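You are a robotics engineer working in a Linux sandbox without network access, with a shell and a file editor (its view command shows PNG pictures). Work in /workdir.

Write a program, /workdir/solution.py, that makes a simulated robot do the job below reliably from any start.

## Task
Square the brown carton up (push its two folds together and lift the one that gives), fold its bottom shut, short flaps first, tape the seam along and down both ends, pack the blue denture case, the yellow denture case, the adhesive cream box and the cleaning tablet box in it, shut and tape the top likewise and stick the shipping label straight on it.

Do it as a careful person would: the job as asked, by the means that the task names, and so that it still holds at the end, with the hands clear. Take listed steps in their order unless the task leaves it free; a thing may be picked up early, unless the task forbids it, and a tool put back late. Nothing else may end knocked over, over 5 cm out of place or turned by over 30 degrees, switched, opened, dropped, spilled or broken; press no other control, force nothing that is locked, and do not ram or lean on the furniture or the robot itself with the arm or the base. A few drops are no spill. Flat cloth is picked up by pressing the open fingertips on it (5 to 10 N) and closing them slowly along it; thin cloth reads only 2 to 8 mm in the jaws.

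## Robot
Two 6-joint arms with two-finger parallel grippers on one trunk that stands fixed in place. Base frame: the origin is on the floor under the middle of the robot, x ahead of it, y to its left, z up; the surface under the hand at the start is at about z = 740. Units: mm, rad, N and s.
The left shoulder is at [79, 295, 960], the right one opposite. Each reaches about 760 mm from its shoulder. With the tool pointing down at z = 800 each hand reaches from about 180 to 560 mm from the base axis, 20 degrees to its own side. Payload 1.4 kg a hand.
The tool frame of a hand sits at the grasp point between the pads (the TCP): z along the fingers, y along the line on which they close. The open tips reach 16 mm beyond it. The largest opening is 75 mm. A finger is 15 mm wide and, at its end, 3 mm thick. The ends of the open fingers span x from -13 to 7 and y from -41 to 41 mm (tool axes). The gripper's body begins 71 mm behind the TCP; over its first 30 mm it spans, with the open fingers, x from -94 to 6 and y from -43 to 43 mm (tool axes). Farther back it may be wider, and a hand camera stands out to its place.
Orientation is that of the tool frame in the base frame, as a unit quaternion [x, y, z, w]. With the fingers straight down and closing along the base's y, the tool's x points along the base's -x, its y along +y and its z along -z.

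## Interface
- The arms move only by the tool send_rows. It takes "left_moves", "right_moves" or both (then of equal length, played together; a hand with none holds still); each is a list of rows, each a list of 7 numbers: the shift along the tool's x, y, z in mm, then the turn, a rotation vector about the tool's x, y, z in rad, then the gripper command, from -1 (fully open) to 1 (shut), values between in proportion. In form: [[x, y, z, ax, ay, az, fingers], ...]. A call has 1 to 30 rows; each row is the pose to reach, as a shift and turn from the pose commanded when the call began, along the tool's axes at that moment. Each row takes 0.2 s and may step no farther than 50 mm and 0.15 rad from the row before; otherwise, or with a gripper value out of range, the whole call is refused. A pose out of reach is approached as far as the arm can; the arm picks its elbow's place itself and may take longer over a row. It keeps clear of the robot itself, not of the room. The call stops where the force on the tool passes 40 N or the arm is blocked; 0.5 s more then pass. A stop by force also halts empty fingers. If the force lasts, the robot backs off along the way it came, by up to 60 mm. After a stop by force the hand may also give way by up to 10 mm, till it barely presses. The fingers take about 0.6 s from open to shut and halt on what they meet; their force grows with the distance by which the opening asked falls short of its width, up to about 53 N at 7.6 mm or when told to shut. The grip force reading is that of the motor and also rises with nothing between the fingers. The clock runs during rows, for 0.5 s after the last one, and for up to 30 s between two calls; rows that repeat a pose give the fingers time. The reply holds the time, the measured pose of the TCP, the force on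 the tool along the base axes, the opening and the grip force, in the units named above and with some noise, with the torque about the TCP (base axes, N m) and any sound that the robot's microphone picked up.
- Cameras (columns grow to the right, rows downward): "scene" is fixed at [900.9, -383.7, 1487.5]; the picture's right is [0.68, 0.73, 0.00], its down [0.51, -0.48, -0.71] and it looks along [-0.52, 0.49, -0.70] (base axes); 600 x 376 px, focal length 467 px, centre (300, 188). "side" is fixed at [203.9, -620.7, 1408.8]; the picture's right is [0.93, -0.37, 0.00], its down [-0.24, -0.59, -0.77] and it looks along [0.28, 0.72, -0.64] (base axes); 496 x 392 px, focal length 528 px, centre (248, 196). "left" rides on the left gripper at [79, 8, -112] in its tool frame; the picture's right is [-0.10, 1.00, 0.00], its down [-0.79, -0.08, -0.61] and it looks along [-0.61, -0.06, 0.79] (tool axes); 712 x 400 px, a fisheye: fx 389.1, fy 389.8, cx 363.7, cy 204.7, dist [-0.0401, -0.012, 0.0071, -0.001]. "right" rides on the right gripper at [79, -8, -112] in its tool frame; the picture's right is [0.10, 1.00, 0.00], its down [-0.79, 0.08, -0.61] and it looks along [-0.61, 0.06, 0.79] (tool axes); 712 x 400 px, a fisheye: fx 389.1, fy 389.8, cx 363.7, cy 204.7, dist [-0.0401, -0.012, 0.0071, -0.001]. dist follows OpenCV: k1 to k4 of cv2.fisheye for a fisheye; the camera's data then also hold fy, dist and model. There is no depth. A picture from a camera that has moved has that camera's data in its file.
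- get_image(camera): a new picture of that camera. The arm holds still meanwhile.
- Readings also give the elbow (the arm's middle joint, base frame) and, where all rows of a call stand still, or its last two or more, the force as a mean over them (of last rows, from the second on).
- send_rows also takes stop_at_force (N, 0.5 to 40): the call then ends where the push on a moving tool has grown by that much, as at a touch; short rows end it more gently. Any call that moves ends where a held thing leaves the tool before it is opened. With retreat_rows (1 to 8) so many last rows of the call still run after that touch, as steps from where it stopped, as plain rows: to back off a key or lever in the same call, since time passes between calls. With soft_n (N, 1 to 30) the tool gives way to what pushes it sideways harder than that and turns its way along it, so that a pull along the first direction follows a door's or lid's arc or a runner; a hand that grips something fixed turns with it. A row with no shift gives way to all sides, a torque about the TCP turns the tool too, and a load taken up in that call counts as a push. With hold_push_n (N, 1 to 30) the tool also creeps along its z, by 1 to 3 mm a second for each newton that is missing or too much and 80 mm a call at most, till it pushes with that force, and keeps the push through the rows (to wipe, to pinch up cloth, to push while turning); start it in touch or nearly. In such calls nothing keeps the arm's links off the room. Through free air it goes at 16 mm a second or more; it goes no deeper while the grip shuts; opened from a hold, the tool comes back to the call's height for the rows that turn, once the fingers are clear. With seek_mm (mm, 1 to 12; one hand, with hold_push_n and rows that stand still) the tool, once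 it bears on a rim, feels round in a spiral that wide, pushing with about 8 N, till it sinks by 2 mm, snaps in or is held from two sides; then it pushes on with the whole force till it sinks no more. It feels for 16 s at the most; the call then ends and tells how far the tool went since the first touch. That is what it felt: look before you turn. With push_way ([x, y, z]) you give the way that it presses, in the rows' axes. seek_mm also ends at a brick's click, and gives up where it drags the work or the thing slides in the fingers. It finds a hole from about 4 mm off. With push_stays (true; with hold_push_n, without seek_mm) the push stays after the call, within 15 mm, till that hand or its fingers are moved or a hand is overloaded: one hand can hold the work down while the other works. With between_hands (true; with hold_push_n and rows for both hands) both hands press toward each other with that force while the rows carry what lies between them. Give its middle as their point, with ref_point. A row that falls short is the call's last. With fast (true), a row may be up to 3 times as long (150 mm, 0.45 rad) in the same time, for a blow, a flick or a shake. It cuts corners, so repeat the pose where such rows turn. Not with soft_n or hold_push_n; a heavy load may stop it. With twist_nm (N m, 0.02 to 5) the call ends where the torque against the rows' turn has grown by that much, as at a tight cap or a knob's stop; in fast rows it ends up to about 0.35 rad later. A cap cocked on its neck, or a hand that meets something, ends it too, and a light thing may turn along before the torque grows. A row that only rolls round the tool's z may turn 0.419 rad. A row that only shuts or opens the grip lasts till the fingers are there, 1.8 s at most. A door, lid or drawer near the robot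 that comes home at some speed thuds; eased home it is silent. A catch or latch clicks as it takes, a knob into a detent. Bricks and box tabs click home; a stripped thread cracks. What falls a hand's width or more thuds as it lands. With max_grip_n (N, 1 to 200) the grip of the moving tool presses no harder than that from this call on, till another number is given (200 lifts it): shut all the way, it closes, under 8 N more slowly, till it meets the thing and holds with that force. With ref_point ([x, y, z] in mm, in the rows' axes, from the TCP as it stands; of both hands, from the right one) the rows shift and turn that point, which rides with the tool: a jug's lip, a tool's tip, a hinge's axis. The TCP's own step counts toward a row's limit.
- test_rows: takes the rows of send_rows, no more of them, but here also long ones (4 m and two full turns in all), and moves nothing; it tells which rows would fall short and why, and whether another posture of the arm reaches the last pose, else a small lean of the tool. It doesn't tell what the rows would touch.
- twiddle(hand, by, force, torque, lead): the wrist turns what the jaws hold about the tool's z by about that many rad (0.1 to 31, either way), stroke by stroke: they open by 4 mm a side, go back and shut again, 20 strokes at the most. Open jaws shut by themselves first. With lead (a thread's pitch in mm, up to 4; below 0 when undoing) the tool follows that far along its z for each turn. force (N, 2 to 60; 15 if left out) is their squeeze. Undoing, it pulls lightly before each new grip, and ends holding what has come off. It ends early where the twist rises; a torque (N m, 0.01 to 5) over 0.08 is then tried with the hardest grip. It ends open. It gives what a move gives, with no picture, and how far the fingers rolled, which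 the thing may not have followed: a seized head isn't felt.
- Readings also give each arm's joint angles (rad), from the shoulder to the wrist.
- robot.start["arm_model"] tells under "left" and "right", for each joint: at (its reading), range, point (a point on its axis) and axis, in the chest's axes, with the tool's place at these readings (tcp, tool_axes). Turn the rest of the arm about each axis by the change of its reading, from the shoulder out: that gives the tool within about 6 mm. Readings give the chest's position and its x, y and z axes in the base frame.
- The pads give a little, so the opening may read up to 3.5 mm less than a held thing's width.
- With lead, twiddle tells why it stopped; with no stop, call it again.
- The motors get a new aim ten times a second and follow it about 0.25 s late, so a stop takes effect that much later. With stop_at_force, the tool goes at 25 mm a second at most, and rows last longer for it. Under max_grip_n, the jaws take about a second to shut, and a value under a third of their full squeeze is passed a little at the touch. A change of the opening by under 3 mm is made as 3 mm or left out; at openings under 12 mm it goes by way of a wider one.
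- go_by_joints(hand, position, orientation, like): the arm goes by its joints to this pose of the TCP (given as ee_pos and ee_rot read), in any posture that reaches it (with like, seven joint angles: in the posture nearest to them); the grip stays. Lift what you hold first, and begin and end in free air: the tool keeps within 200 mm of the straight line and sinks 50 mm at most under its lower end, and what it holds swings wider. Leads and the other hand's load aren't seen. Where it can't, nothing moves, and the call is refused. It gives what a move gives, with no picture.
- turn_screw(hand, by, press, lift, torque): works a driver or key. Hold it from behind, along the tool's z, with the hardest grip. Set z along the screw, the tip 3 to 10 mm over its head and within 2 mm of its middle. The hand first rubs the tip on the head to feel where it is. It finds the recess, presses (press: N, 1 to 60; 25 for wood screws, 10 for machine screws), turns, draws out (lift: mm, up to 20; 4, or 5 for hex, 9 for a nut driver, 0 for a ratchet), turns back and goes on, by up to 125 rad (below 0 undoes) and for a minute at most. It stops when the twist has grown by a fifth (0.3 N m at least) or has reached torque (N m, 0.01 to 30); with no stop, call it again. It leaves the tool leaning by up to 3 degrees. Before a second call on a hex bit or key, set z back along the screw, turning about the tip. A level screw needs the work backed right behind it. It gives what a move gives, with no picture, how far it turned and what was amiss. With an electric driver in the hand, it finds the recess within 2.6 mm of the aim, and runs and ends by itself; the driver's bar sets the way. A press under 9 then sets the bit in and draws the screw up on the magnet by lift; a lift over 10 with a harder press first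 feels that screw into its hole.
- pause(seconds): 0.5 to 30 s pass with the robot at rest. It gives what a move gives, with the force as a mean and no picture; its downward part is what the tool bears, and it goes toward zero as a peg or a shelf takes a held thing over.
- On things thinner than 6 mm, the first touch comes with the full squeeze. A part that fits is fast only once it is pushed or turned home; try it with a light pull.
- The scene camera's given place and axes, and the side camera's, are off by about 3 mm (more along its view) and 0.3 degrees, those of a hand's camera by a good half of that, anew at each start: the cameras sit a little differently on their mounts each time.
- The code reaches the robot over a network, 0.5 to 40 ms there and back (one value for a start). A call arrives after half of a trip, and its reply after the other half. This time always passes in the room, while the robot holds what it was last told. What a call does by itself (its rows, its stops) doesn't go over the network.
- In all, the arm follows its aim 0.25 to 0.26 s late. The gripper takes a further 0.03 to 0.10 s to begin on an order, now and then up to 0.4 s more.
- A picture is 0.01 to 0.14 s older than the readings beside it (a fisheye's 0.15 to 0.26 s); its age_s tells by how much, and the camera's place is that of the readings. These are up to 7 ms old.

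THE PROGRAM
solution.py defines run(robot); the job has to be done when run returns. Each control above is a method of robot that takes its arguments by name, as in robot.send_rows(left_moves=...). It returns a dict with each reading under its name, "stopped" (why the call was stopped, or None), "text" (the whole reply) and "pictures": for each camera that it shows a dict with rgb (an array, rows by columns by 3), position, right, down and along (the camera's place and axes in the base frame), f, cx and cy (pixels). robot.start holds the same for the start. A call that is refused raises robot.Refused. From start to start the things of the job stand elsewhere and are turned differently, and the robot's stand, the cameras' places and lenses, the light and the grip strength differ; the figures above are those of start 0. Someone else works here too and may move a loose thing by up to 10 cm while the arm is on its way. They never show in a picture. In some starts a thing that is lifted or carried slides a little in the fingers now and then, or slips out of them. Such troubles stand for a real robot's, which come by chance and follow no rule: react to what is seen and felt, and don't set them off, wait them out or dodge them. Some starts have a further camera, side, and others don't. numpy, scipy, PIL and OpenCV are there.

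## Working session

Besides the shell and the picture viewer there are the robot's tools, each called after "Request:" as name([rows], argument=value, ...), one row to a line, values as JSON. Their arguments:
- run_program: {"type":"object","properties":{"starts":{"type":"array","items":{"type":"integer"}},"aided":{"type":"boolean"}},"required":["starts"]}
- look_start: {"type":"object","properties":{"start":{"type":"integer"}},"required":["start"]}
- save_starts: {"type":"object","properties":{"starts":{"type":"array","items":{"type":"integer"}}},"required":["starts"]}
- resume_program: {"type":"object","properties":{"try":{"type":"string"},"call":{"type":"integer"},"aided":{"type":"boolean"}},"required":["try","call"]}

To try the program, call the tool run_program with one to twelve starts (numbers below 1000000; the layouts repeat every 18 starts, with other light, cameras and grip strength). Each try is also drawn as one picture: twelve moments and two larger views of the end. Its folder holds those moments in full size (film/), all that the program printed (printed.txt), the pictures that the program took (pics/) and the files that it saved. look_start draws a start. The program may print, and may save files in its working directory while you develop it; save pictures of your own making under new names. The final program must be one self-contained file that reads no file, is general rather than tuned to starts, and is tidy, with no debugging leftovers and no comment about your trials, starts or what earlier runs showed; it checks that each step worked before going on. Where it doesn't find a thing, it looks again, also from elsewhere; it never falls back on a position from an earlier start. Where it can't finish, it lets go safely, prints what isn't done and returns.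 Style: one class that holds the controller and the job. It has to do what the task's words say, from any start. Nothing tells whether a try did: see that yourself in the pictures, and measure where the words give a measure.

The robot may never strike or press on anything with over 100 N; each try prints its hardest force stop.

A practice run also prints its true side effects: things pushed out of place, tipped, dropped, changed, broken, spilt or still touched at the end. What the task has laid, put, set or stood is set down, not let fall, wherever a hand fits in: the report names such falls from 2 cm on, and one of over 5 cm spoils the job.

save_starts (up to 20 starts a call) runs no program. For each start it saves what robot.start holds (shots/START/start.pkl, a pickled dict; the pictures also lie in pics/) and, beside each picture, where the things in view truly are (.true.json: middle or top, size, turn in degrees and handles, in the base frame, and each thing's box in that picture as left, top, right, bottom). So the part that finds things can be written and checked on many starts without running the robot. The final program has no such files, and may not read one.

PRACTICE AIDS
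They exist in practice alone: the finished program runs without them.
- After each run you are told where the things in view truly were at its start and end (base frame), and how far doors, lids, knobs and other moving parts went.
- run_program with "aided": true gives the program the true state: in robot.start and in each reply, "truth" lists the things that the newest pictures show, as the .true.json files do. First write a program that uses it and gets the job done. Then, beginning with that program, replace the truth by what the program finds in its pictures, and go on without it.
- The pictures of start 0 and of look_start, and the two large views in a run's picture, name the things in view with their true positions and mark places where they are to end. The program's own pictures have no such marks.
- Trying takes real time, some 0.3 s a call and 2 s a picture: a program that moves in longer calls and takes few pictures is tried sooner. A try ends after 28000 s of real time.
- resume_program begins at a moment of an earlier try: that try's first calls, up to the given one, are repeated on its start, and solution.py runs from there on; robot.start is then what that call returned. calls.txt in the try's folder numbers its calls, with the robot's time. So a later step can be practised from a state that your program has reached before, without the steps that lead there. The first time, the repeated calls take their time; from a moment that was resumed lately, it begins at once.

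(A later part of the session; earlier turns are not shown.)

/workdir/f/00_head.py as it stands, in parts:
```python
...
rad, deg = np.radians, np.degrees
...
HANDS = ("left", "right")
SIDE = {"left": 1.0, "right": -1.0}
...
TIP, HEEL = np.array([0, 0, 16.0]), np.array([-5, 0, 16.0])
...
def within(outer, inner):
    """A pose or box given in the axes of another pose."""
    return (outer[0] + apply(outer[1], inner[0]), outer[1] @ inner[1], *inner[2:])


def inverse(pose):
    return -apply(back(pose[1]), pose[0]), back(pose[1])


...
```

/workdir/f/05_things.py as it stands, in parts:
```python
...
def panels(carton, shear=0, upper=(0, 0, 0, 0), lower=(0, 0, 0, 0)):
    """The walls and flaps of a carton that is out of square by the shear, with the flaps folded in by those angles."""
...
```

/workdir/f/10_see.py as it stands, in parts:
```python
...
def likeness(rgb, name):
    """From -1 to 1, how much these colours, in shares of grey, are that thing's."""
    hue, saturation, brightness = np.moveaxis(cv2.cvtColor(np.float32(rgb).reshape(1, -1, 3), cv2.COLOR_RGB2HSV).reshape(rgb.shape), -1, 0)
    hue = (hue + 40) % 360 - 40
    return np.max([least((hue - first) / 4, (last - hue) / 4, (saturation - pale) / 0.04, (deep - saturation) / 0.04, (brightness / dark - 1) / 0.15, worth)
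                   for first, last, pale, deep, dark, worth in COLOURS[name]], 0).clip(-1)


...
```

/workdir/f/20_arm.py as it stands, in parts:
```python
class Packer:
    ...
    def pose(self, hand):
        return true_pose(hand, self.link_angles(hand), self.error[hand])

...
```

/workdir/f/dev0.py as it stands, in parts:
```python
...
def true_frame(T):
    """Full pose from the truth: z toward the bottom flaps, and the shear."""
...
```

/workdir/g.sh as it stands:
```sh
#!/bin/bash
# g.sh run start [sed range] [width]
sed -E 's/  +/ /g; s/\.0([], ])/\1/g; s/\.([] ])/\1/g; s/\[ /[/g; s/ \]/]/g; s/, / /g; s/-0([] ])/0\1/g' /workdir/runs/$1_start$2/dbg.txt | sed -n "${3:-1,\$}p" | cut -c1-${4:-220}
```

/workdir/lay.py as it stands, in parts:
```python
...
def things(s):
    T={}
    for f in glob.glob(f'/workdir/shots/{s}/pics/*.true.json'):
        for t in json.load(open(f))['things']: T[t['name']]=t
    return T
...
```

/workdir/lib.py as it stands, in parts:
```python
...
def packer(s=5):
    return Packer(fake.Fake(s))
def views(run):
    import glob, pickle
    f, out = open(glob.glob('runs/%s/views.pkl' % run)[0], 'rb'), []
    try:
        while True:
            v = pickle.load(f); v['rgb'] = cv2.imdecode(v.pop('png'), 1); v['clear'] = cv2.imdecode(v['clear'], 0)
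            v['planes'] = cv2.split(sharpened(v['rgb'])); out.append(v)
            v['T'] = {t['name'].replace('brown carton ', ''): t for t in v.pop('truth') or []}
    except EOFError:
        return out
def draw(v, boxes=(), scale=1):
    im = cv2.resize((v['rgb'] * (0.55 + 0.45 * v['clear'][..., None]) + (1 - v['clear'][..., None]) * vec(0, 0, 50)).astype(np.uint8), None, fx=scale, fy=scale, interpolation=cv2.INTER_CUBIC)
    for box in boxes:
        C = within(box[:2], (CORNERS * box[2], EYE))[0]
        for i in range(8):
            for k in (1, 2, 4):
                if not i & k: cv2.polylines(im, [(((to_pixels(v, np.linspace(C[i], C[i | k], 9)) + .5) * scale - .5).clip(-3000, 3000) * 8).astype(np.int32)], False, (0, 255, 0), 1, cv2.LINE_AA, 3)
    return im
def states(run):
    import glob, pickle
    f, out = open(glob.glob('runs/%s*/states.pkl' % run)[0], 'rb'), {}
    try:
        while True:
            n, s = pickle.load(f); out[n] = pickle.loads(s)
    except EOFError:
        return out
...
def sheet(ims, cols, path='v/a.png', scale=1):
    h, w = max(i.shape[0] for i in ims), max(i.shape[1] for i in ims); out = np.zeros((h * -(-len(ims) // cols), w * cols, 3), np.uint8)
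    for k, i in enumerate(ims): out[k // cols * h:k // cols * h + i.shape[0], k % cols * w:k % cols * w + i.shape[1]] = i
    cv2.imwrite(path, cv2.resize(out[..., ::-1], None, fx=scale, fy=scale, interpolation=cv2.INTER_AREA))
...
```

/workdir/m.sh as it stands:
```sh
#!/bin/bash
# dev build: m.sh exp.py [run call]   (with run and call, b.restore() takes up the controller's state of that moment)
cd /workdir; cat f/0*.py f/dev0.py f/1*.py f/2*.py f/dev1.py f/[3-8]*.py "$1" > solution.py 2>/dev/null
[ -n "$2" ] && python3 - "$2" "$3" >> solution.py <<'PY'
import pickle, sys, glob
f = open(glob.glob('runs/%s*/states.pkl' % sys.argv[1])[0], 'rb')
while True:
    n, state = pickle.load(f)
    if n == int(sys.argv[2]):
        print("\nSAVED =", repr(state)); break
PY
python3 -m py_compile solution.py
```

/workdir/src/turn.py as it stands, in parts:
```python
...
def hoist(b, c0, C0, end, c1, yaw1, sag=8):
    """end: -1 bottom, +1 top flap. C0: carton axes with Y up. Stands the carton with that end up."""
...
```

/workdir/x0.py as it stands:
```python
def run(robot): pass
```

```bash
cd /workdir && for s in 19 20 21 22 24 33; do echo == $s; ./g.sh 084 $s | grep 'seen\|offset\|pairs\|raised' | sed 's/ seen [0-9]*//' | tr '\n' ' '; echo; done; for s in 20 22 33; do echo == $s; ./g.sh 084 $s | grep -v 'seen\|offset\|pairs\|raised\|CALL' | sed -E 's/\[[0-9 -]*\] -[0-9]+ t/t/; s/\|(.) \[[^]]*\]/|\1/g' ; done
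```

```text
== 19
pairs 11236 4849 0.26 offset scene [8.4 2.5 0] 0.63 offset side [5.7 -5.3 0] 0.70  label q83 [-1.8 -3.1 -0.2]  gun q90 [1.8 -5.2 0.3]  blue d q67 [-0.7 -5.6 -30.4]  yellow q77 [0.1 -4.8 -0.8]  cleani q91 [-1.8 -4.6 -0.1]  adhesi q90 [0.2 -3.8 0.2]  flat q77 [0.9 -1.2 0.1] raised -2.5 -3.1  carton q57 [449 66 767] -75 err [2 -35 47] [0 0 -87] shear -70.6 +39 flaps [0 0 0 0] [4 25 -3 3]  carton q45 [448 64 763] -76 err [2 -31 86] [7 15 -75] shear -73.6 +42 flaps [0 0 0 0] [4 25 -3 3] 
== 20
pairs 11751 4265 0.28 offset scene [4.4 -0.6 0] 0.72 offset side [-6 5.6 0] 0.69  label q81 [0.9 0.3 0.8]  gun q88 [1.2 1.7 -0.1]  blue d q82 [0.1 0.1 -1.6]  yellow q76 [-0.4 -0.2 -0.4]  cleani q39 [-4.5 -2.4 44.4]  adhesi q87 [0.6 -0.1 0.5]  flat q65 [-2.3 3.4 -1.2] raised 1.3 1.9  carton q71 [352 26 814] -100 err [-2 2 0] [0 0 -1] shear 2.1 +0 flaps [0 0 0 0] [-3 -2 0 3] STALE  carton q47 [351 40 811] -101 err [-2 -12 38] [3 15 -1] shear -14.7 +17 flaps [0 0 0 0] [-3 -2 0 3] 
== 21
pairs 12327 5270 0.29 offset scene [-3.4 -0.9 0] 0.76 offset side [0 -0.6 0] 0.78  label q80 [1.8 -3 -0.1]  gun q88 [1.9 -1 0.6]  blue d q84 [0.4 -2.3 -0.1]  yellow q80 [1.2 -1.8 -0.3]  cleani q88 [2.1 -3.6 0]  adhesi q87 [0.4 -3 -0.2]  flat q71 [0.3 2.7 -0.3] raised 0.3 0.2  carton q46 [374 109 764] -78 err [-9 22 49] [0 0 1] shear -73.3 +73 flaps [0 0 0 0] [0 0 0 0]  carton q41 [374 108 763] -77 err [-9 23 50] [0 1 1] shear -74.8 +75 flaps [0 0 0 0] [0 0 0 0] 
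== 22
pairs 11307 5594 0.28 offset scene [-3.4 -1.9 0] 0.78 offset side [-14.1 -3.1 0] 0.79  label q71 [2.4 -3.9 0]  gun q86 [1.1 0.1 0.9]  blue d q83 [-0.1 -1.1 2.9]  yellow q75 [-0.8 -1.7 0.4]  cleani q84 [0.4 -2 0.8]  adhesi q76 [-0.1 -1.7 0.2]  flat q58 [-5.2 -4.8 1] raised 1.8 2.6  carton q67 [476 31 814] -100 err [-3 -3 0] [0 0 0] shear 2.1 -2 flaps [0 0 0 0] [-2 -3 -1 5] STALE  carton q37 [436 25 814] -101 err [5 16 67] [7 77 10] shear 2.1 -2 flaps [0 0 0 1] [-2 -3 -1 4] STALE 
== 24
pairs 11150 4325 0.26 offset scene [-1.8 -9.7 0] 0.66 offset side [-1 9.1 0] 0.67  label q80 [1.4 -1.1 0.3]  gun q86 [2.9 1.7 0.4]  blue d q67 [2.6 -0.7 -33]  yellow q76 [0.2 -0.4 0.4]  cleani q69 [-0.9 -0.3 -0.2]  adhesi q81 [-0.6 -0.1 -0.2]  flat q61 [-1.1 4.4 -1.5] raised -0.4 6.6  carton q44 [340 122 746] -102 err [19 61 67] [0 0 6] shear -88 +88 flaps [0 0 0 0] [0 0 0 0]  carton q42 [340 122 746] -102 err [19 61 67] [0 0 6] shear -88 +88 flaps [0 0 0 0] [0 0 0 0] 
== 33
pairs 10105 3556 0.36 offset scene [-12.4 2.5 0] 0.74 offset side [-1.9 8.8 0] 0.77  label q83 [1.3 -1.2 0.3]  gun q85 [1.1 2 0.9]  blue d q78 [0.6 1.3 -2.1]  yellow q69 [0.7 1.2 0.8]  cleani q65 [1.4 -0.9 0.5]  adhesi q90 [0.7 -0.9 0.1]  flat q70 [-0.2 5.2 -0.5] raised 0 -0.2  carton q61 [338 59 814] -84 err [-4 1 0] [0 0 0] shear 2.1 +0 flaps [0 0 0 0] [3 -2 6 12] STALE  carton q67 [391 75 869] -88 err [2 4 -11] [0 4 1] shear -6.2 -1 flaps [0 0 0 0] [-3 1 -1 0] STALE 
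== 20
squaring [31.7 0.1 -0.1 10 -30 18.7 20] 15.7
113 2 8 N gap 326.4 lw=2 t0 |l e [3 -2 0] 1 F [0 -8 0] |r e [-1 2 0] 0 F [0 8 1]
114 2 10 N gap 325.2 lw=2 t0 |l e [2 -3 0] 1 F [0 -10 0] |r e [-1 2 0] 0 F [0 10 1]
115 14 10 N gap 324.8 lw=2 t4 |l e [2 -2 0] 1 F [0 -10 0] |r e [1 0 -3] 1 F [0 10 -1]
116 18 16 N gap 319.2 lw=18 t0 |l e [2 -3 0] 1 F [0 -15 0] |r e [3 5 3] 1 F [0 16 -2]
117 23 20 N gap 315.3 lw=25 t0 |l e [1 -3 0] 1 F [0 -19 0] |r e [4 7 7] 2 F [0 20 -5]
118 32 13 N gap 310.4 lw=34 t0 |l e [1 -3 0] 1 F [1 -13 -1] |r e [5 7 5] 2 F [0 12 -4]
119 40 9 N gap 306.4 lw=40 t0 |l e [2 -2 0] 1 F [0 -9 -1] |r e [4 4 1] 1 F [-1 8 -3]
120 50 6 N gap 299.3 lw=48 t0 |l e [2 -2 -1] 1 F [0 -7 -1] |r e [-6 -1 -3] 1 F [0 5 -3]
121 60 3 N gap 295.3 lw=52 t0 |l e [3 -1 -1] 1 F [0 -4 -1] |r e [-7 -14 -10] 3 F [0 3 -1]
127 upright lw=103 t1 |l e [-6 -3 -3] 1 F [0 -2 2] |r e [3 4 4] 2 F [0 1 -2]
129 pressed lw=102 t0 |r e [3 3 4] 1 F [0 1 -7]
131 over lw=135 t0 |r e [-2 -2 9] 0 F [1 2 -7]
132 free lw=92 t0
pinch -10.9 [349.5 28.3 -16.4 49.8 114.7 43 168.5] 6.6
 6.4 7.7 193.6 35.5 30.9
151 gap 199 lw=90 [2 1 72] t0 |l e [-1 0 0] 1 F [1 -7 -1] |r e [-1 -2 -4] 1 F [0 5 1]
154 gap 176 lw=55 [2 -12 58] t17 |l e [-7 -10 3] 3 F [2 -3 -3] |r e [1 10 7] 3 F [0 2 0]
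== 22
squaring [-0.1 0.2 -8 9.9 -22 19.7 20.2] 5.5
111 2 8 N gap 324.7 lw=2 t0 |l e [7 2 0] 2 F [1 -9 -2] |r e [-3 7 2] 1 F [0 6 1]
112 2 10 N gap 323.7 lw=2 t0 |l e [11 1 1] 3 F [1 -9 -1] |r e [7 7 1] 2 F [0 9 -1]
113 14 10 N gap 324.4 lw=2 t3 |l e [12 0 0] 3 F [1 -9 -1] |r e [-6 3 -9] 2 F [0 8 1]
114 18 16 N gap 318.9 lw=16 t0 |l e [11 -1 0] 3 F [1 -14 0] |r e [-4 6 -2] 2 F [0 14 0]
115 23 20 N gap 311.9 lw=28 t0 |l e [10 -2 -1] 3 F [1 -18 0] |r e [4 13 14] 3 F [1 19 -4]
116 32 13 N gap 308.5 lw=36 t0 |l e [11 0 0] 3 F [1 -12 0] |r e [14 12 10] 4 F [0 11 -5]
117 40 9 N gap 307 lw=39 t0 |l e [12 0 -1] 3 F [1 -8 0] |r e [4 5 0] 1 F [-1 7 -3]
118 50 6 N gap 306.1 lw=41 t0 |l e [13 1 0] 3 F [1 -6 -1] |r e [-9 -9 -14] 3 F [0 5 -1]
119 60 3 N gap 295.6 lw=52 t0 |l e [12 2 0] 3 F [1 -3 -1] |r e [-4 -10 -9] 3 F [0 4 -1]
125 upright lw=103 t1 |l e [-6 -4 -3] 2 F [0 -1 3] |r e [2 5 4] 2 F [-1 1 -1]
127 pressed lw=104 t0 |r e [2 3 3] 1 F [-1 0 -5]
129 over lw=135 t0 |r e [0 -2 9] 0 F [0 2 -7]
130 free lw=92 t0
pinch -10.4 [434.4 44.5 2.3 43.6 121.9 47.1 120.6] 31.0
149 gap 196 lw=90 [2 1 72] t0 |l e [-2 -1 -2] 0 F [-1 -5 0] |r e [-1 -1 0] 0 F [0 6 -1]
152 gap 197 lw=90 t17 |l e [-2 -2 1] 1 F [0 -6 0] |r e [1 -3 0] 1 F [0 7 -2]
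154 gap 196 lw=91 t30 |l e [-2 -2 -2] 1 F [0 -5 0] |r e [-2 -1 2] 1 F [0 5 0]
156 gap 196 lw=93 t41 |l e [-2 -2 1] 1 F [0 -5 0] |r e [-1 -1 0] 1 F [-1 4 1]
158 gap 188 lw=109 t33 |l e [1 -5 1] 1 F [0 -4 1] |r e [-1 4 3] 1 F [0 3 0]
160 gap 178 lw=118 t28 |l e [-1 -10 1] 2 F [0 -1 1] |r e [1 8 1] 2 F [0 1 0]
== 33
squaring [18.2 26.2 -2.9 3 -22.1 20.1 20] -11.0
113 2 8 N gap 326.6 lw=2 t0 |l e [4 1 1] 1 F [2 -11 -2] |r e [0 5 0] 1 F [0 7 0]
114 2 10 N gap 326.1 lw=2 t0 |l e [-8 -1 0] 2 F [3 -12 -3] |r e [-5 3 0] 1 F [1 10 -1]
115 14 10 N gap 326.2 lw=2 t4 |l e [-7 -1 0] 2 F [3 -12 -3] |r e [0 0 -4] 0 F [0 10 -2]
116 18 16 N gap 320.3 lw=17 t0 |l e [-5 -3 0] 2 F [3 -17 -2] |r e [8 3 0] 2 F [0 16 -4]
117 23 20 N gap 314.2 lw=28 t0 |l e [-4 -3 0] 2 F [3 -21 -2] |r e [10 10 13] 3 F [0 20 -5]
118 32 13 N gap 312 lw=34 t0 |l e [-4 -2 0] 1 F [3 -15 -3] |r e [10 6 6] 3 F [-1 12 -5]
119 40 9 N gap 311.1 lw=36 t0 |l e [-5 -1 0] 2 F [3 -12 -3] |r e [-5 -3 -6] 2 F [-1 9 -2]
120 50 6 N gap 302.3 lw=46 t0 |l e [-4 -1 0] 1 F [3 -9 -4] |r e [-8 -5 -5] 2 F [0 7 -3]
121 60 3 N gap 288.3 lw=58 t0 |l e [-3 -1 0] 1 F [3 -6 -4] |r e [-7 -3 -2] 1 F [0 4 -1]
127 upright lw=104 t1 |l e [-3 -1 -1] 1 F [0 -3 1] |r e [2 6 4] 1 F [0 1 -2]
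129 pressed lw=103 t0 |r e [2 7 4] 1 F [0 0 -6]
131 over lw=135 t0 |r e [5 -2 10] 1 F [0 2 -8]
132 free lw=92 t0
pinch 6.1 [304 79.7 -0.3 56.3 154.4 45.6 159.1] -0.7
 -1.8 -1.9 193.2 32.8 51.6
TEXT 147 left hand out of reach approached as far as the arm can: row 1 (row 1: the arm would meet the robot's body; short by 6 mm and 0.017 rad)
BLOCKED 149 0.3 0.0
TEXT 151 left hand out of reach approached as far as the arm can: row 1 (row 1: the arm would meet the robot's body; short by 4 mm and 0 rad)
155 gap 200 lw=90 [6 0 72] t0 |l e [1 2 1] 0 F [3 -10 -7] |r e [1 -2 -2] 0 F [0 5 -1]
158 gap 200 lw=85 t15 |l e [1 2 -1] 1 F [1 -7 -1] |r e [1 -1 -4] 1 F [0 6 0]
160 gap 200 lw=84 t30 |l e [-1 1 0] 1 F [0 -7 -1] |r e [-1 -2 -2] 1 F [0 6 0]
162 gap 200 lw=84 t42 |l e [-1 2 -2] 1 F [0 -6 0] |r e [-1 -1 -1] 1 F [0 5 1]
164 gap 200 lw=83 t55 |l e [0 2 0] 1 F [1 -6 1] |r e [-1 -1 0] 1 F [0 5 1]
166 gap 200 lw=83 t60 |l e [0 1 2] 0 F [0 -7 0] |r e [0 -2 1] 0 F [0 7 0]
168 gap 202 lw=83 t67 |l e [15 0 -16] 7 F [-4 -5 3] |r e [-2 -4 5] 1 F [0 7 -1]
```

```bash
cd /workdir && ./m.sh x0.py; cat > t_x.py <<'EOF'
from lib import *
for s, rng in ((20, range(148, 156)), (22, range(152, 160)), (33, range(153, 160))):
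    St = states('084_start%d' % s); print(s)
    for n in rng:
        st = St[n]; b = packer(); vars(b).update(st); b.now = st['was']
        T = {t['name'].replace('brown carton ', ''): t for t in b.now['truth']}
        (c, R), sh, *_, bad = true_frame(T)
        out = []
        for h, k in zip(HANDS, (0, 6)):
            wall = panels((c, R), sh)[k]
            if (wall[0] - c)[1] * SIDE[h] < 0: wall = panels((c, R), sh)[6 - k]
            p, A = within(inverse(wall[:2]), b.pose(h)); out += [p + A @ TIP, deg(np.arcsin(A[0])).round()]
        print(n, c, 'pitch', round(deg(np.arcsin(R[2, 2]))), 'roll', round(deg(np.arcsin(R[2, 0]))), 'shear', round(sh), round(bad), *out)
EOF
python3 t_x.py
```

```text
20
148 [351.7  25.6 813.7] pitch 0 roll 0 shear 2 1 [15.8  1.1 39.9] [  2.  50. -40.] [10.6  0.3 39.6] [ -1. -41. -49.]
149 [351.7  25.6 813.7] pitch 0 roll 0 shear 2 1 [15.7  2.  39.6] [  2.  51. -39.] [11.6 -3.1 39.4] [ -1. -41. -49.]
150 [352.1  26.8 813.8] pitch 0 roll 0 shear 2 1 [ 3.7  1.4 41.2] [  2.  51. -39.] [ 3.6 -5.2 42.5] [  0. -42. -48.]
151 [351.9  27.1 813.7] pitch 0 roll 0 shear 0 1 [ 2.6  0.9 40.9] [  0.  50. -40.] [ 3.1 -5.2 41.6] [  0. -43. -47.]
152 [353.8  26.9 823.2] pitch 3 roll -3 shear -14 1 [  3.7 -10.4  39.2] [ -9.  44. -44.] [ 3.5 -4.9 42.5] [  2. -54. -36.]
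153 [353.1  33.9 833.5] pitch 0 roll -15 shear -35 1 [  4.8 -41.3  38.7] [-15.  33. -53.] [ 2.7 -4.8 41.3] [  0. -61. -29.]
154 [352.4  36.6 838.8] pitch 0 roll -17 shear -35 1 [  5.1 -52.   39.8] [-12.  33. -54.] [ 3.   0.1 41.1] [ -1. -58. -32.]
155 [352.   36.9 826.5] pitch 0 roll -9 shear -23 1 [  4.8 -49.1  34.4] [ -9.  38. -51.] [ 3.3 21.2 42.5] [ -3. -56. -34.]
22
152 [471.5  29.6 847.1] pitch 17 roll 2 shear 0 1 [-0.1  2.7 44.3] [ -1.  41. -49.] [ 3.9  2.4 44. ] [  0. -49. -41.]
153 [469.3  31.  857.1] pitch 23 roll 2 shear 1 1 [ 0.3  2.9 44.7] [ -0.  43. -47.] [ 3.8  1.3 44.4] [  1. -47. -43.]
154 [463.6  32.8 865.6] pitch 30 roll 2 shear 2 1 [-0.5  3.3 45. ] [  0.  43. -47.] [ 3.4  5.8 45.4] [  0. -48. -42.]
155 [462.4  33.8 876.3] pitch 39 roll 3 shear 3 1 [-0.3  3.2 45.8] [  0.  42. -48.] [ 4.   5.  44.7] [  0. -48. -42.]
156 [457.   35.7 877.7] pitch 41 roll 3 shear 3 1 [-0.3  2.7 46.3] [  1.  43. -47.] [ 3.3 10.  44.8] [  0. -48. -42.]
157 [454.   35.3 879.9] pitch 36 roll 7 shear 12 1 [-0.2  2.9 46.4] [  0.  46. -44.] [ 4.2 32.1 41. ] [ -0. -45. -45.]
158 [449.4  35.  881. ] pitch 31 roll 11 shear 19 1 [ 0.5  2.3 46.7] [ -1.  49. -41.] [ 3.9 49.2 32.7] [  2. -41. -49.]
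159 [448.6  34.5 877.5] pitch 26 roll 13 shear 26 1 [ 0.4  0.9 46.1] [ -0.  53. -37.] [ 4.7 62.2 28.3] [  2. -36. -54.]
33
153 [337.9  58.4 813.7] pitch 0 roll 0 shear 2 1 [33.5  0.1 42.3] [  0.  59. -31.] [20.5 -4.5 41.4] [ -0. -44. -46.]
154 [337.3  62.5 813.7] pitch 0 roll 0 shear 2 1 [ 3.3 -5.7 46. ] [ -0.  56. -34.] [ 4.   7.2 40.4] [  1. -40. -50.]
155 [339.6  60.1 813.7] pitch 0 roll 0 shear 1 1 [ 3.5  0.2 43.4] [ -1.  57. -33.] [ 3.4 -2.7 40.7] [  0. -44. -46.]
156 [337.2  61.7 821.3] pitch 2 roll -2 shear -2 1 [ 3.3 -6.3 43.9] [ -1.  57. -33.] [ 4.  -2.  40.2] [  1. -46. -44.]
157 [335.9  64.5 834.1] pitch 8 roll -3 shear -4 1 [ 3.6 -5.5 44.4] [ -1.  57. -33.] [ 3.7 -2.  40.2] [  2. -46. -44.]
158 [334.3  63.8 844.5] pitch 15 roll -2 shear -5 1 [ 3.6 -5.7 44.6] [ -3.  55. -35.] [ 3.9 -2.7 40.7] [  2. -48. -42.]
159 [331.2  66.  857.3] pitch 21 roll -3 shear -6 1 [ 3.2 -4.8 44.5] [ -2.  55. -35.] [ 4.2 -2.2 40.5] [  2. -47. -43.]
```

```bash
cd /workdir && for r in 062 063 064 065 066; do echo == $r; ./g.sh $r 5 1,26 170; done; ls runs/066_start5
```

```text
== 062
tumble [4 27.8 176.1 20 146.7] 30.2
392 near bbf=90 btf=8 Fbf=90 lbf=90 lw=87 rbf=90 [384 28 901] -148 t90 |l [-1.3 73.4 9.3] e [-1.3 0.4 -0.7] 0.5 F [-0.1 0.5 0.6] |r [-1.4 -76.7 7.4] e [-1.4 -3.7 -2.6] 0.
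393 turn 0 bbf=90 btf=8 Fbf=90 lbf=90 lw=87 rbf=90 [385 28 902] -149 t89 |l [-0.3 72.8 9.1] e [-0.3 -0.2 -0.9] 0.6 F [-0.2 -6.2 0.6] |r [-2.1 -74.9 10.4] e [-2.1 -1.9 0.4
 pitch 0 [811 907] [381.2 27.3 901]
394 turn 1 bbf=90 btf=8 Fbf=90 lbf=90 lw=87 rbf=90 [387 32 904] -153 t89 |l [-0.5 72.8 9.3] e [-0.5 -0.2 -0.7] 0.8 F [-0.1 -8.8 -0.5] |r [0.5 -75.3 4.3] e [0.5 -2.3 -5.7]
 pitch 0 [811 909] [381.8 30.2 909]
395 turn 2 bbf=90 btf=8 Fbf=90 lbf=90 lw=87 rbf=90 [388 34 906] -158 t89 |l [-0.5 72.8 11.4] e [-0.5 -0.2 1.4] 1 F [0.1 -8.4 -0.1] |r [0.7 -75.6 7.3] e [0.7 -2.6 -2.7] 0.
 pitch 0 [813 912] [382.5 33.2 909]
396 turn 3 bbf=90 btf=8 Fbf=90 lbf=90 lw=87 rbf=90 [389 39 907] -164 t86 |l [-0.2 72.8 7.3] e [-0.2 -0.2 -2.7] 1.2 F [-0.3 -6.1 0.7] |r [-0.4 -75 12] e [-0.4 -2 2] 0.8 F 
 pitch 0 [811 909] [383.1 36.1 909]
397 turn 4 bbf=90 btf=8 Fbf=90 lbf=90 lw=87 rbf=90 [389 41 909] -168 t86 |l [0.2 72.3 8.8] e [0.2 -0.7 -1.2] 1.3 F [-0.5 -6.6 0.3] |r [-1.5 -75.1 12.7] e [-1.5 -2.1 2.7] 
 pitch 0 [813 911] [383.7 39.1 909]
398 turn 5 bbf=90 btf=8 Fbf=90 lbf=90 lw=87 rbf=90 [391 42 907] -173 t87 |l [-0.2 71.5 10.5] e [-0.2 -1.5 0.5] 1.4 F [-0.3 -6.4 0.6] |r [0 -76.5 10.1] e [0 -3.5 0.1] 0.6 
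 pitch 0 [813 910] [384.4 42 909]
399 turn 6 bbf=90 btf=8 Fbf=90 lbf=90 lw=87 rbf=90 [391 43 902] -177 t89 |l [0.4 71 10.6] e [0.4 -2 0.6] 1.4 F [-0.5 -6.4 0.1] |r [0 -76.6 10.6] e [0 -3.6 0.6] 0.3 F [0.6
 pitch 0 [811 907] [385 45 901]
tumble [-2.3 20 124 28.7 126] 24.3
407 near bbf=90 btf=8 Fbf=90 lbf=90 lw=87 rbf=90 [392 46 901] -177 t90 |l [-42.3 75.4 -12.2] e [-2.3 2.4 -2.2] 0.9 F [0.6 -1.3 1.3] |r [-38.3 -73.8 -9.7] e [1.7 -0.8 0.3]
408 turn 0 bbf=90 btf=8 Fbf=90 lbf=90 lw=87 rbf=90 [393 46 901] -177 t90 |l [-41.4 74.2 -12.1] e [-1.4 1.2 -2.1] 0.7 F [-0.2 -6.9 -1.1] |r [-37.5 -72.9 -9.1] e [2.5 0.1 0
 pitch 0 [811 907] [385 45 901]
411 turn 1 bbf=90 btf=8 Fbf=90 lbf=90 lw=87 rbf=90 [415 47 921] -176 t92 |l [-39.1 75 -9.2] e [0.9 2 0.8] 0.4 F [-0.1 -8.7 0.2] |r [-39.4 -72.6 -13] e [0.6 0.4 -3] 0.7 F 
 pitch 15 [810 958] [400.9 45.6 928.6]
413 turn 2 bbf=90 btf=8 Fbf=90 lbf=90 lw=87 rbf=90 [427 48 925] -176 t93 |l [-40.8 74.9 -8.8] e [-0.8 1.9 1.2] 0.4 F [-0.2 -8.3 0.6] |r [-41.3 -73 -13.3] e [-1.3 0 -3.3] 
 pitch 30 [801 985] [416 45.7 935.9]
415 turn 3 bbf=90 btf=8 Fbf=90 lbf=90 lw=87 rbf=90 [322 36 901] 178 t90 |l [-46.1 66.5 -9.4] e [-6.1 -6.5 0.6] 2.4 F [0 -1.4 -0.3] |r [-51.7 -57.6 -6.4] e [-11.7 15.4 3.6
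 pitch 45 [811 907] [429.7 45.5 930.4]
== 063
tumble [4 27.8 176.1 20 146.7] 30.2
392 near bbf=90 btf=8 Fbf=90 lbf=90 lw=87 rbf=90 [384 28 901] -148 t90 |l [-0.2 73.8 9.7] e [-0.2 0.8 -0.3] 0.5 F [0 0 0.7] |r [0.5 -75.6 10.3] e [0.5 -2.6 0.3] 0.3 F [0.
  393 [811 907] [385 28 901] [343.6 90.1 869] [420.8 -35.3 870.4] [4.8 -8.2 0.3] [-4.6 7.1 0.7]
393 turn 0 bbf=90 btf=8 Fbf=90 lbf=90 lw=87 rbf=90 [385 28 901] -148 t90 |l [1.4 73.2 10] e [1.4 0.2 0] 0.6 F [-0.3 -9.5 0.3] |r [0.4 -74 11.4] e [0.4 -1 1.4] 0.3 F [-0.1
 pitch 0 [811 907] [381.2 27.3 901]
  394 [811 907] [384 30 902] [342.4 91.6 872] [418.3 -34.8 871.5] [5.2 -10.3 -1.3] [-4.8 6.6 1.2]
  395 [811 908] [385 33 904] [348.2 96.6 875.3] [415.7 -34.7 874.9] [5.3 -10.9 -1.1] [-4.6 6.8 1.3]
395 turn 1 bbf=90 btf=8 Fbf=90 lbf=90 lw=87 rbf=90 [385 33 904] -153 t88 |l [0.6 74.5 8.3] e [0.6 1.5 -1.7] 0.7 F [-0.3 -12.1 -1.1] |r [0.3 -73.2 7.9] e [0.3 -0.2 -2.1] 0
 pitch 0 [811 908] [381.8 30.2 909]
  396 [813 909] [387 35 905] [354.8 100.4 876.3] [412.7 -35 877.2] [3.5 -8.9 0.6] [-4 8.1 1.3]
396 turn 2 bbf=90 btf=8 Fbf=90 lbf=90 lw=87 rbf=90 [387 35 905] -158 t88 |l [0.4 72.7 9.3] e [0.4 -0.3 -0.7] 0.8 F [-0.2 -9.5 0.6] |r [1.6 -74.6 10.2] e [1.6 -1.6 0.2] 0.
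 pitch 0 [813 909] [382.5 33.2 909]
  397 [812 909] [386 38 907] [360.8 105.8 875.3] [405.2 -34.4 879.8] [3 -9.9 0.3] [-2.8 9.1 0.9]
397 turn 3 bbf=90 btf=8 Fbf=90 lbf=90 lw=87 rbf=90 [386 38 907] -163 t87 |l [0.3 73.2 8.3] e [0.3 0.2 -1.7] 0.7 F [-0.2 -10.3 0.3] |r [-0.8 -73.9 12.8] e [-0.8 -0.9 2.8] 
 pitch 0 [812 909] [383.1 36.1 909]
  398 [811 910] [388 39 906] [366.9 109 876.3] [400.7 -34.2 878] [1.4 -8.4 1.1] [-2.2 9.5 0.2]
398 turn 4 bbf=90 btf=8 Fbf=90 lbf=90 lw=87 rbf=90 [388 39 906] -168 t88 |l [-0.2 71.9 9.3] e [-0.2 -1.1 -0.7] 1.1 F [-0.5 -8.5 1.1] |r [-0.4 -75.2 11] e [-0.4 -2.2 1] 1 
 pitch 0 [811 910] [383.7 39.1 909]
  399 [811 909] [389 42 905] [373.6 113.1 875.8] [395.1 -31.8 877.7] [0.9 -9 0.8] [-1.2 9.3 0.7]
399 turn 5 bbf=90 btf=8 Fbf=90 lbf=90 lw=87 rbf=90 [389 42 905] -172 t87 |l [0.1 71.9 8.8] e [0.1 -1.1 -1.2] 0.9 F [-0.5 -9.1 0.8] |r [-0.5 -74.7 10.7] e [-0.5 -1.7 0.7] 
 pitch 0 [811 909] [384.4 42 909]
  400 [811 907] [389 43 901] [379.1 115.6 870.5] [391.3 -30.4 869.5] [0.1 -8.8 0.7] [-0.4 10.2 0.5]
400 turn 6 bbf=90 btf=8 Fbf=90 lbf=90 lw=87 rbf=90 [389 43 901] -176 t90 |l [-0.9 70.9 11.5] e [-0.9 -2.1 1.5] 0.3 F [-0.5 -8.8 0.7] |r [1 -75.6 10.5] e [1 -2.6 0.5] 0.5 
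 pitch 0 [811 907] [385 45 901]
tumble [-2.1 20 124.7 23.6 120.7] 26.1
410 near bbf=90 btf=8 Fbf=90 lbf=90 lw=87 rbf=90 [391 44 901] -176 t90 |l [-41.1 73.7 -11.6] e [-1.1 0.7 -1.6] 0.9 F [1.2 -3.8 0.3] |r [-39.7 -75 -11.1] e [0.3 -2 -1.1] 0
== 064
carton [380.4 27.5 858.6] 31.3 0
tumble [4 26.4 177.1 20 144.5] 30.3
  393 0 [811 907] [4.8 -8.9 -0.8] [-5.7 5.5 0.9]
  394 0 [811 907] [4.5 -9 -0.2] [-3.1 7.1 0.8]
  395 0 [811 909] [3.9 -9.9 -0.1] [-3.7 7.1 0.9]
  396 0 [811 910] [2.5 -9.2 -0.1] [-3.8 7 0.2]
  397 0 [811 911] [2 -8.5 1.1] [-2.5 8.3 0]
  398 0 [811 911] [0.4 -7.9 0.6] [-1.5 9 0.1]
  399 0 [811 907] [-0.4 -8.9 -0.1] [-0.5 9.8 0.2]
carton [386.3 44.9 858.6] 3.5 0
tumble [-2.2 20 124.2 27.3 123] 26.9
  410 0 [811 907] [0.7 -9.9 -0.8] [-0.9 8.3 -0.3]
  413 15 [816 956] [1.2 -11.2 1] [-1.3 8.5 0.8]
  415 30 [816 986] [0.1 -10.4 0.4] [-1.2 9.4 0]
  417 45 [811 907] [1.3 -2.6 0.3] [0 0.1 -0.3]
carton [317.2 39.5 858.7] -1 0
tumble [3.9 20 175.2 30.9 168.1] 29.9
  428 0 [811 907] [-1.3 -8.4 0] [-0.3 8.6 0.2]
  429 0 [811 907] [0.2 -10.7 -0.2] [0.1 9.7 0.2]
  430 0 [811 907] [-0.1 -9.4 0.4] [-0.7 9 0.5]
  431 0 [811 907] [0.5 -10.6 0.1] [-0.3 9.5 0.7]
  432 0 [811 907] [1.4 -11.2 0.3] [-1 9 0.2]
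  433 0 [811 907] [1.9 -11.7 0.1] [-0.8 9.3 0]
  434 0 [811 907] [0.5 -10.2 0.2] [-1.3 8.2 0.4]
carton [315.9 41.6 858.7] 2.2 0
tumble [3.9 20 179.8 26.9 167.5] 30.3
== 065
tumble [4 26.4 177.1 20 144.5] 30.3
  393 0 [811 908] [4.4 -8 -0.1] [-4.3 6.7 0.5]
  394 0 [812 911] [3.8 -8.3 -0.1] [-4.6 6.1 1.2]
  395 0 [817 914] [3.3 -8.9 0.1] [-4.4 6.5 1.2]
  396 0 [816 912] [2.2 -8.4 0.3] [-2.5 8.3 1.1]
  397 0 [816 913] [1.5 -8.2 0.9] [-1.3 8.6 1.3]
  398 0 [817 913] [0.7 -8 0.7] [-1.6 7.9 -0.3]
  399 0 [811 907] [0.4 -8.6 0.2] [-0.4 7.7 1.2]
DRAG (20 26) (180 166) 0 20 moved [1.1 1.5 0.1] [0.4 -9.4 -0.1] [-0.3 9.2 1.1] [array([-0.2 -0.3 0.7]) array([0.2 0  0.2])]
DRAG (20 27) (124 123) 0 -20 moved [-19.2 0.1 -0.1] [-0.4 -9.7 -0.8] [-0.7 9 -1] [array([-0.5 -0.1 0.1]) array([-0.7 -0.4 -1])]
tumble [3 20 119.4 23.7 124.8] 22.0
  440 0 [811 907] [0.3 -9.4 -0.8] [-0.9 6.9 -0.1]
  443 15 [821 954] [1.1 -9.4 -0.4] [0 8.8 0.3]
  445 30 [808 982] [1.1 -9.7 0] [-0.5 8 0.6]
  447 45 [811 907] [1.3 -4.1 -0.1] [-0.1 0 0.4]
DRAG (20 26) (180 166) 0 20 moved [0.2 0.6 0] [0.9 -10.4 0.1] [-1.1 7.8 0.5] [array([-0.3 -0.1 0.6]) array([0.4 -0.8 -0.2])]
DRAG (20 27) (135 135) 0 20 moved [16.6 -0.9 -0.1] [0.2 -8.9 -0.5] [0.1 10.3 -1.2] [array([0.2 -0.2 -0.1]) array([-0.4 -0.2 0.1])]
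DRAG (20 26) (180 166) 0 20 moved [0.7 0.8 0.1] [1.8 -10.5 0.4] [-0.3 8.3 0.5] [array([-0.3 0.1 0.4]) array([0.6 -0.8 0.4])]
DRAG (20 27) (135 135) 0 20 moved [19.6 -1.4 -0.1] [0.2 -9.5 -0.5] [0.5 10.3 -0.7] [array([-0.2 -0.4 -0.4]) array([0.6 -0.1 0.3])]
== 066
tumble [4 26.4 177.1 20 144.5] 30.3
  393 0 [811 907] [4.5 -8.4 -0.7] [-4.7 6.2 0.8]
  394 0 [811 908] [4.5 -9.6 -0.8] [-3.1 6.9 1]
  395 0 [814 911] [4.1 -10 -0.1] [-3.3 7.3 1.1]
  396 0 [815 912] [2.6 -8.8 0.4] [-2.8 7.3 0.6]
  397 0 [814 910] [1.6 -8.6 0.3] [-1.8 7.9 0.4]
  398 0 [815 911] [0.9 -7.8 0.7] [-1 7.9 0.5]
  399 0 [811 907] [0.2 -8 0.2] [-0.1 8.6 0.4]
DRAG 25 180 0 0 9 x [2 0] z [0 0] 146.5
DRAG 25 180 8 0 9 x [1 0] z [0 0] 148.4
DRAG 25 180 -8 0 9 x [1 0] z [0 0] 147.5
DRAG 25 180 18 0 9 x [1 0] z [0 -1] 149.7
DRAG 25 180 -18 0 9 x [1 0] z [0 0] 149.8
DRAG 10 180 0 0 9 x [14 11] z [8 9] 146.1
skip 10 180 10 1.1
DRAG 10 180 -10 0 9 x [11 15] z [8 8] 147.8
DRAG 40 180 0 0 9 x [13 13] z [10 15] 147.1
DRAG 55 180 0 0 9 x [13 15] z [14 12] 147.7
DRAG 25 150 0 0 9 x [1 0] z [0 0] 147.0
DRAG 25 150 8 0 9 x [2 0] z [0 0] 148.0
DRAG 25 150 -8 0 9 x [11 11] z [0 -1] 148.3
DRAG 25 150 18 0 9 x [0 2] z [0 0] 149.9
DRAG 25 150 -18 0 9 x [13 15] z [14 11] 150.1
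DRAG 10 150 0 0 9 x [11 14] z [8 11] 146.9
skip 10 150 10 2.7
skip 10 150 -10 -23.9
calls.txt
dbg.txt
film
film.png
pics
printed.txt
solution.py
states.pkl
```

```bash
cd /workdir
cat > t_x.py <<'EOF'
from lib import *
ims = []
for s in (18, 22):
    A = views('084_start%d' % s); St = states('084_start%d' % s); b = packer(); vars(b).update(St[99])
    for v in A:
        if 93 < v['call'] < 99 and v['camera'] != 'side':
            ims.append(draw(v, b.things['carton'])[:376])
            rgb = np.minimum(np.dstack(v['planes']) / b.grey[v['camera']], 250 / b.grey[v['camera']].max())
            if s == 18: ims.append(np.uint8(127 + 127 * likeness(rgb, 'carton'))[:376, :, None].repeat(3, 2))
sheet(ims[0:6:2] + ims[1:6:2] + ims[6:], 3, scale=0.8)
EOF
python3 t_x.py
```

```text
(no output)
```

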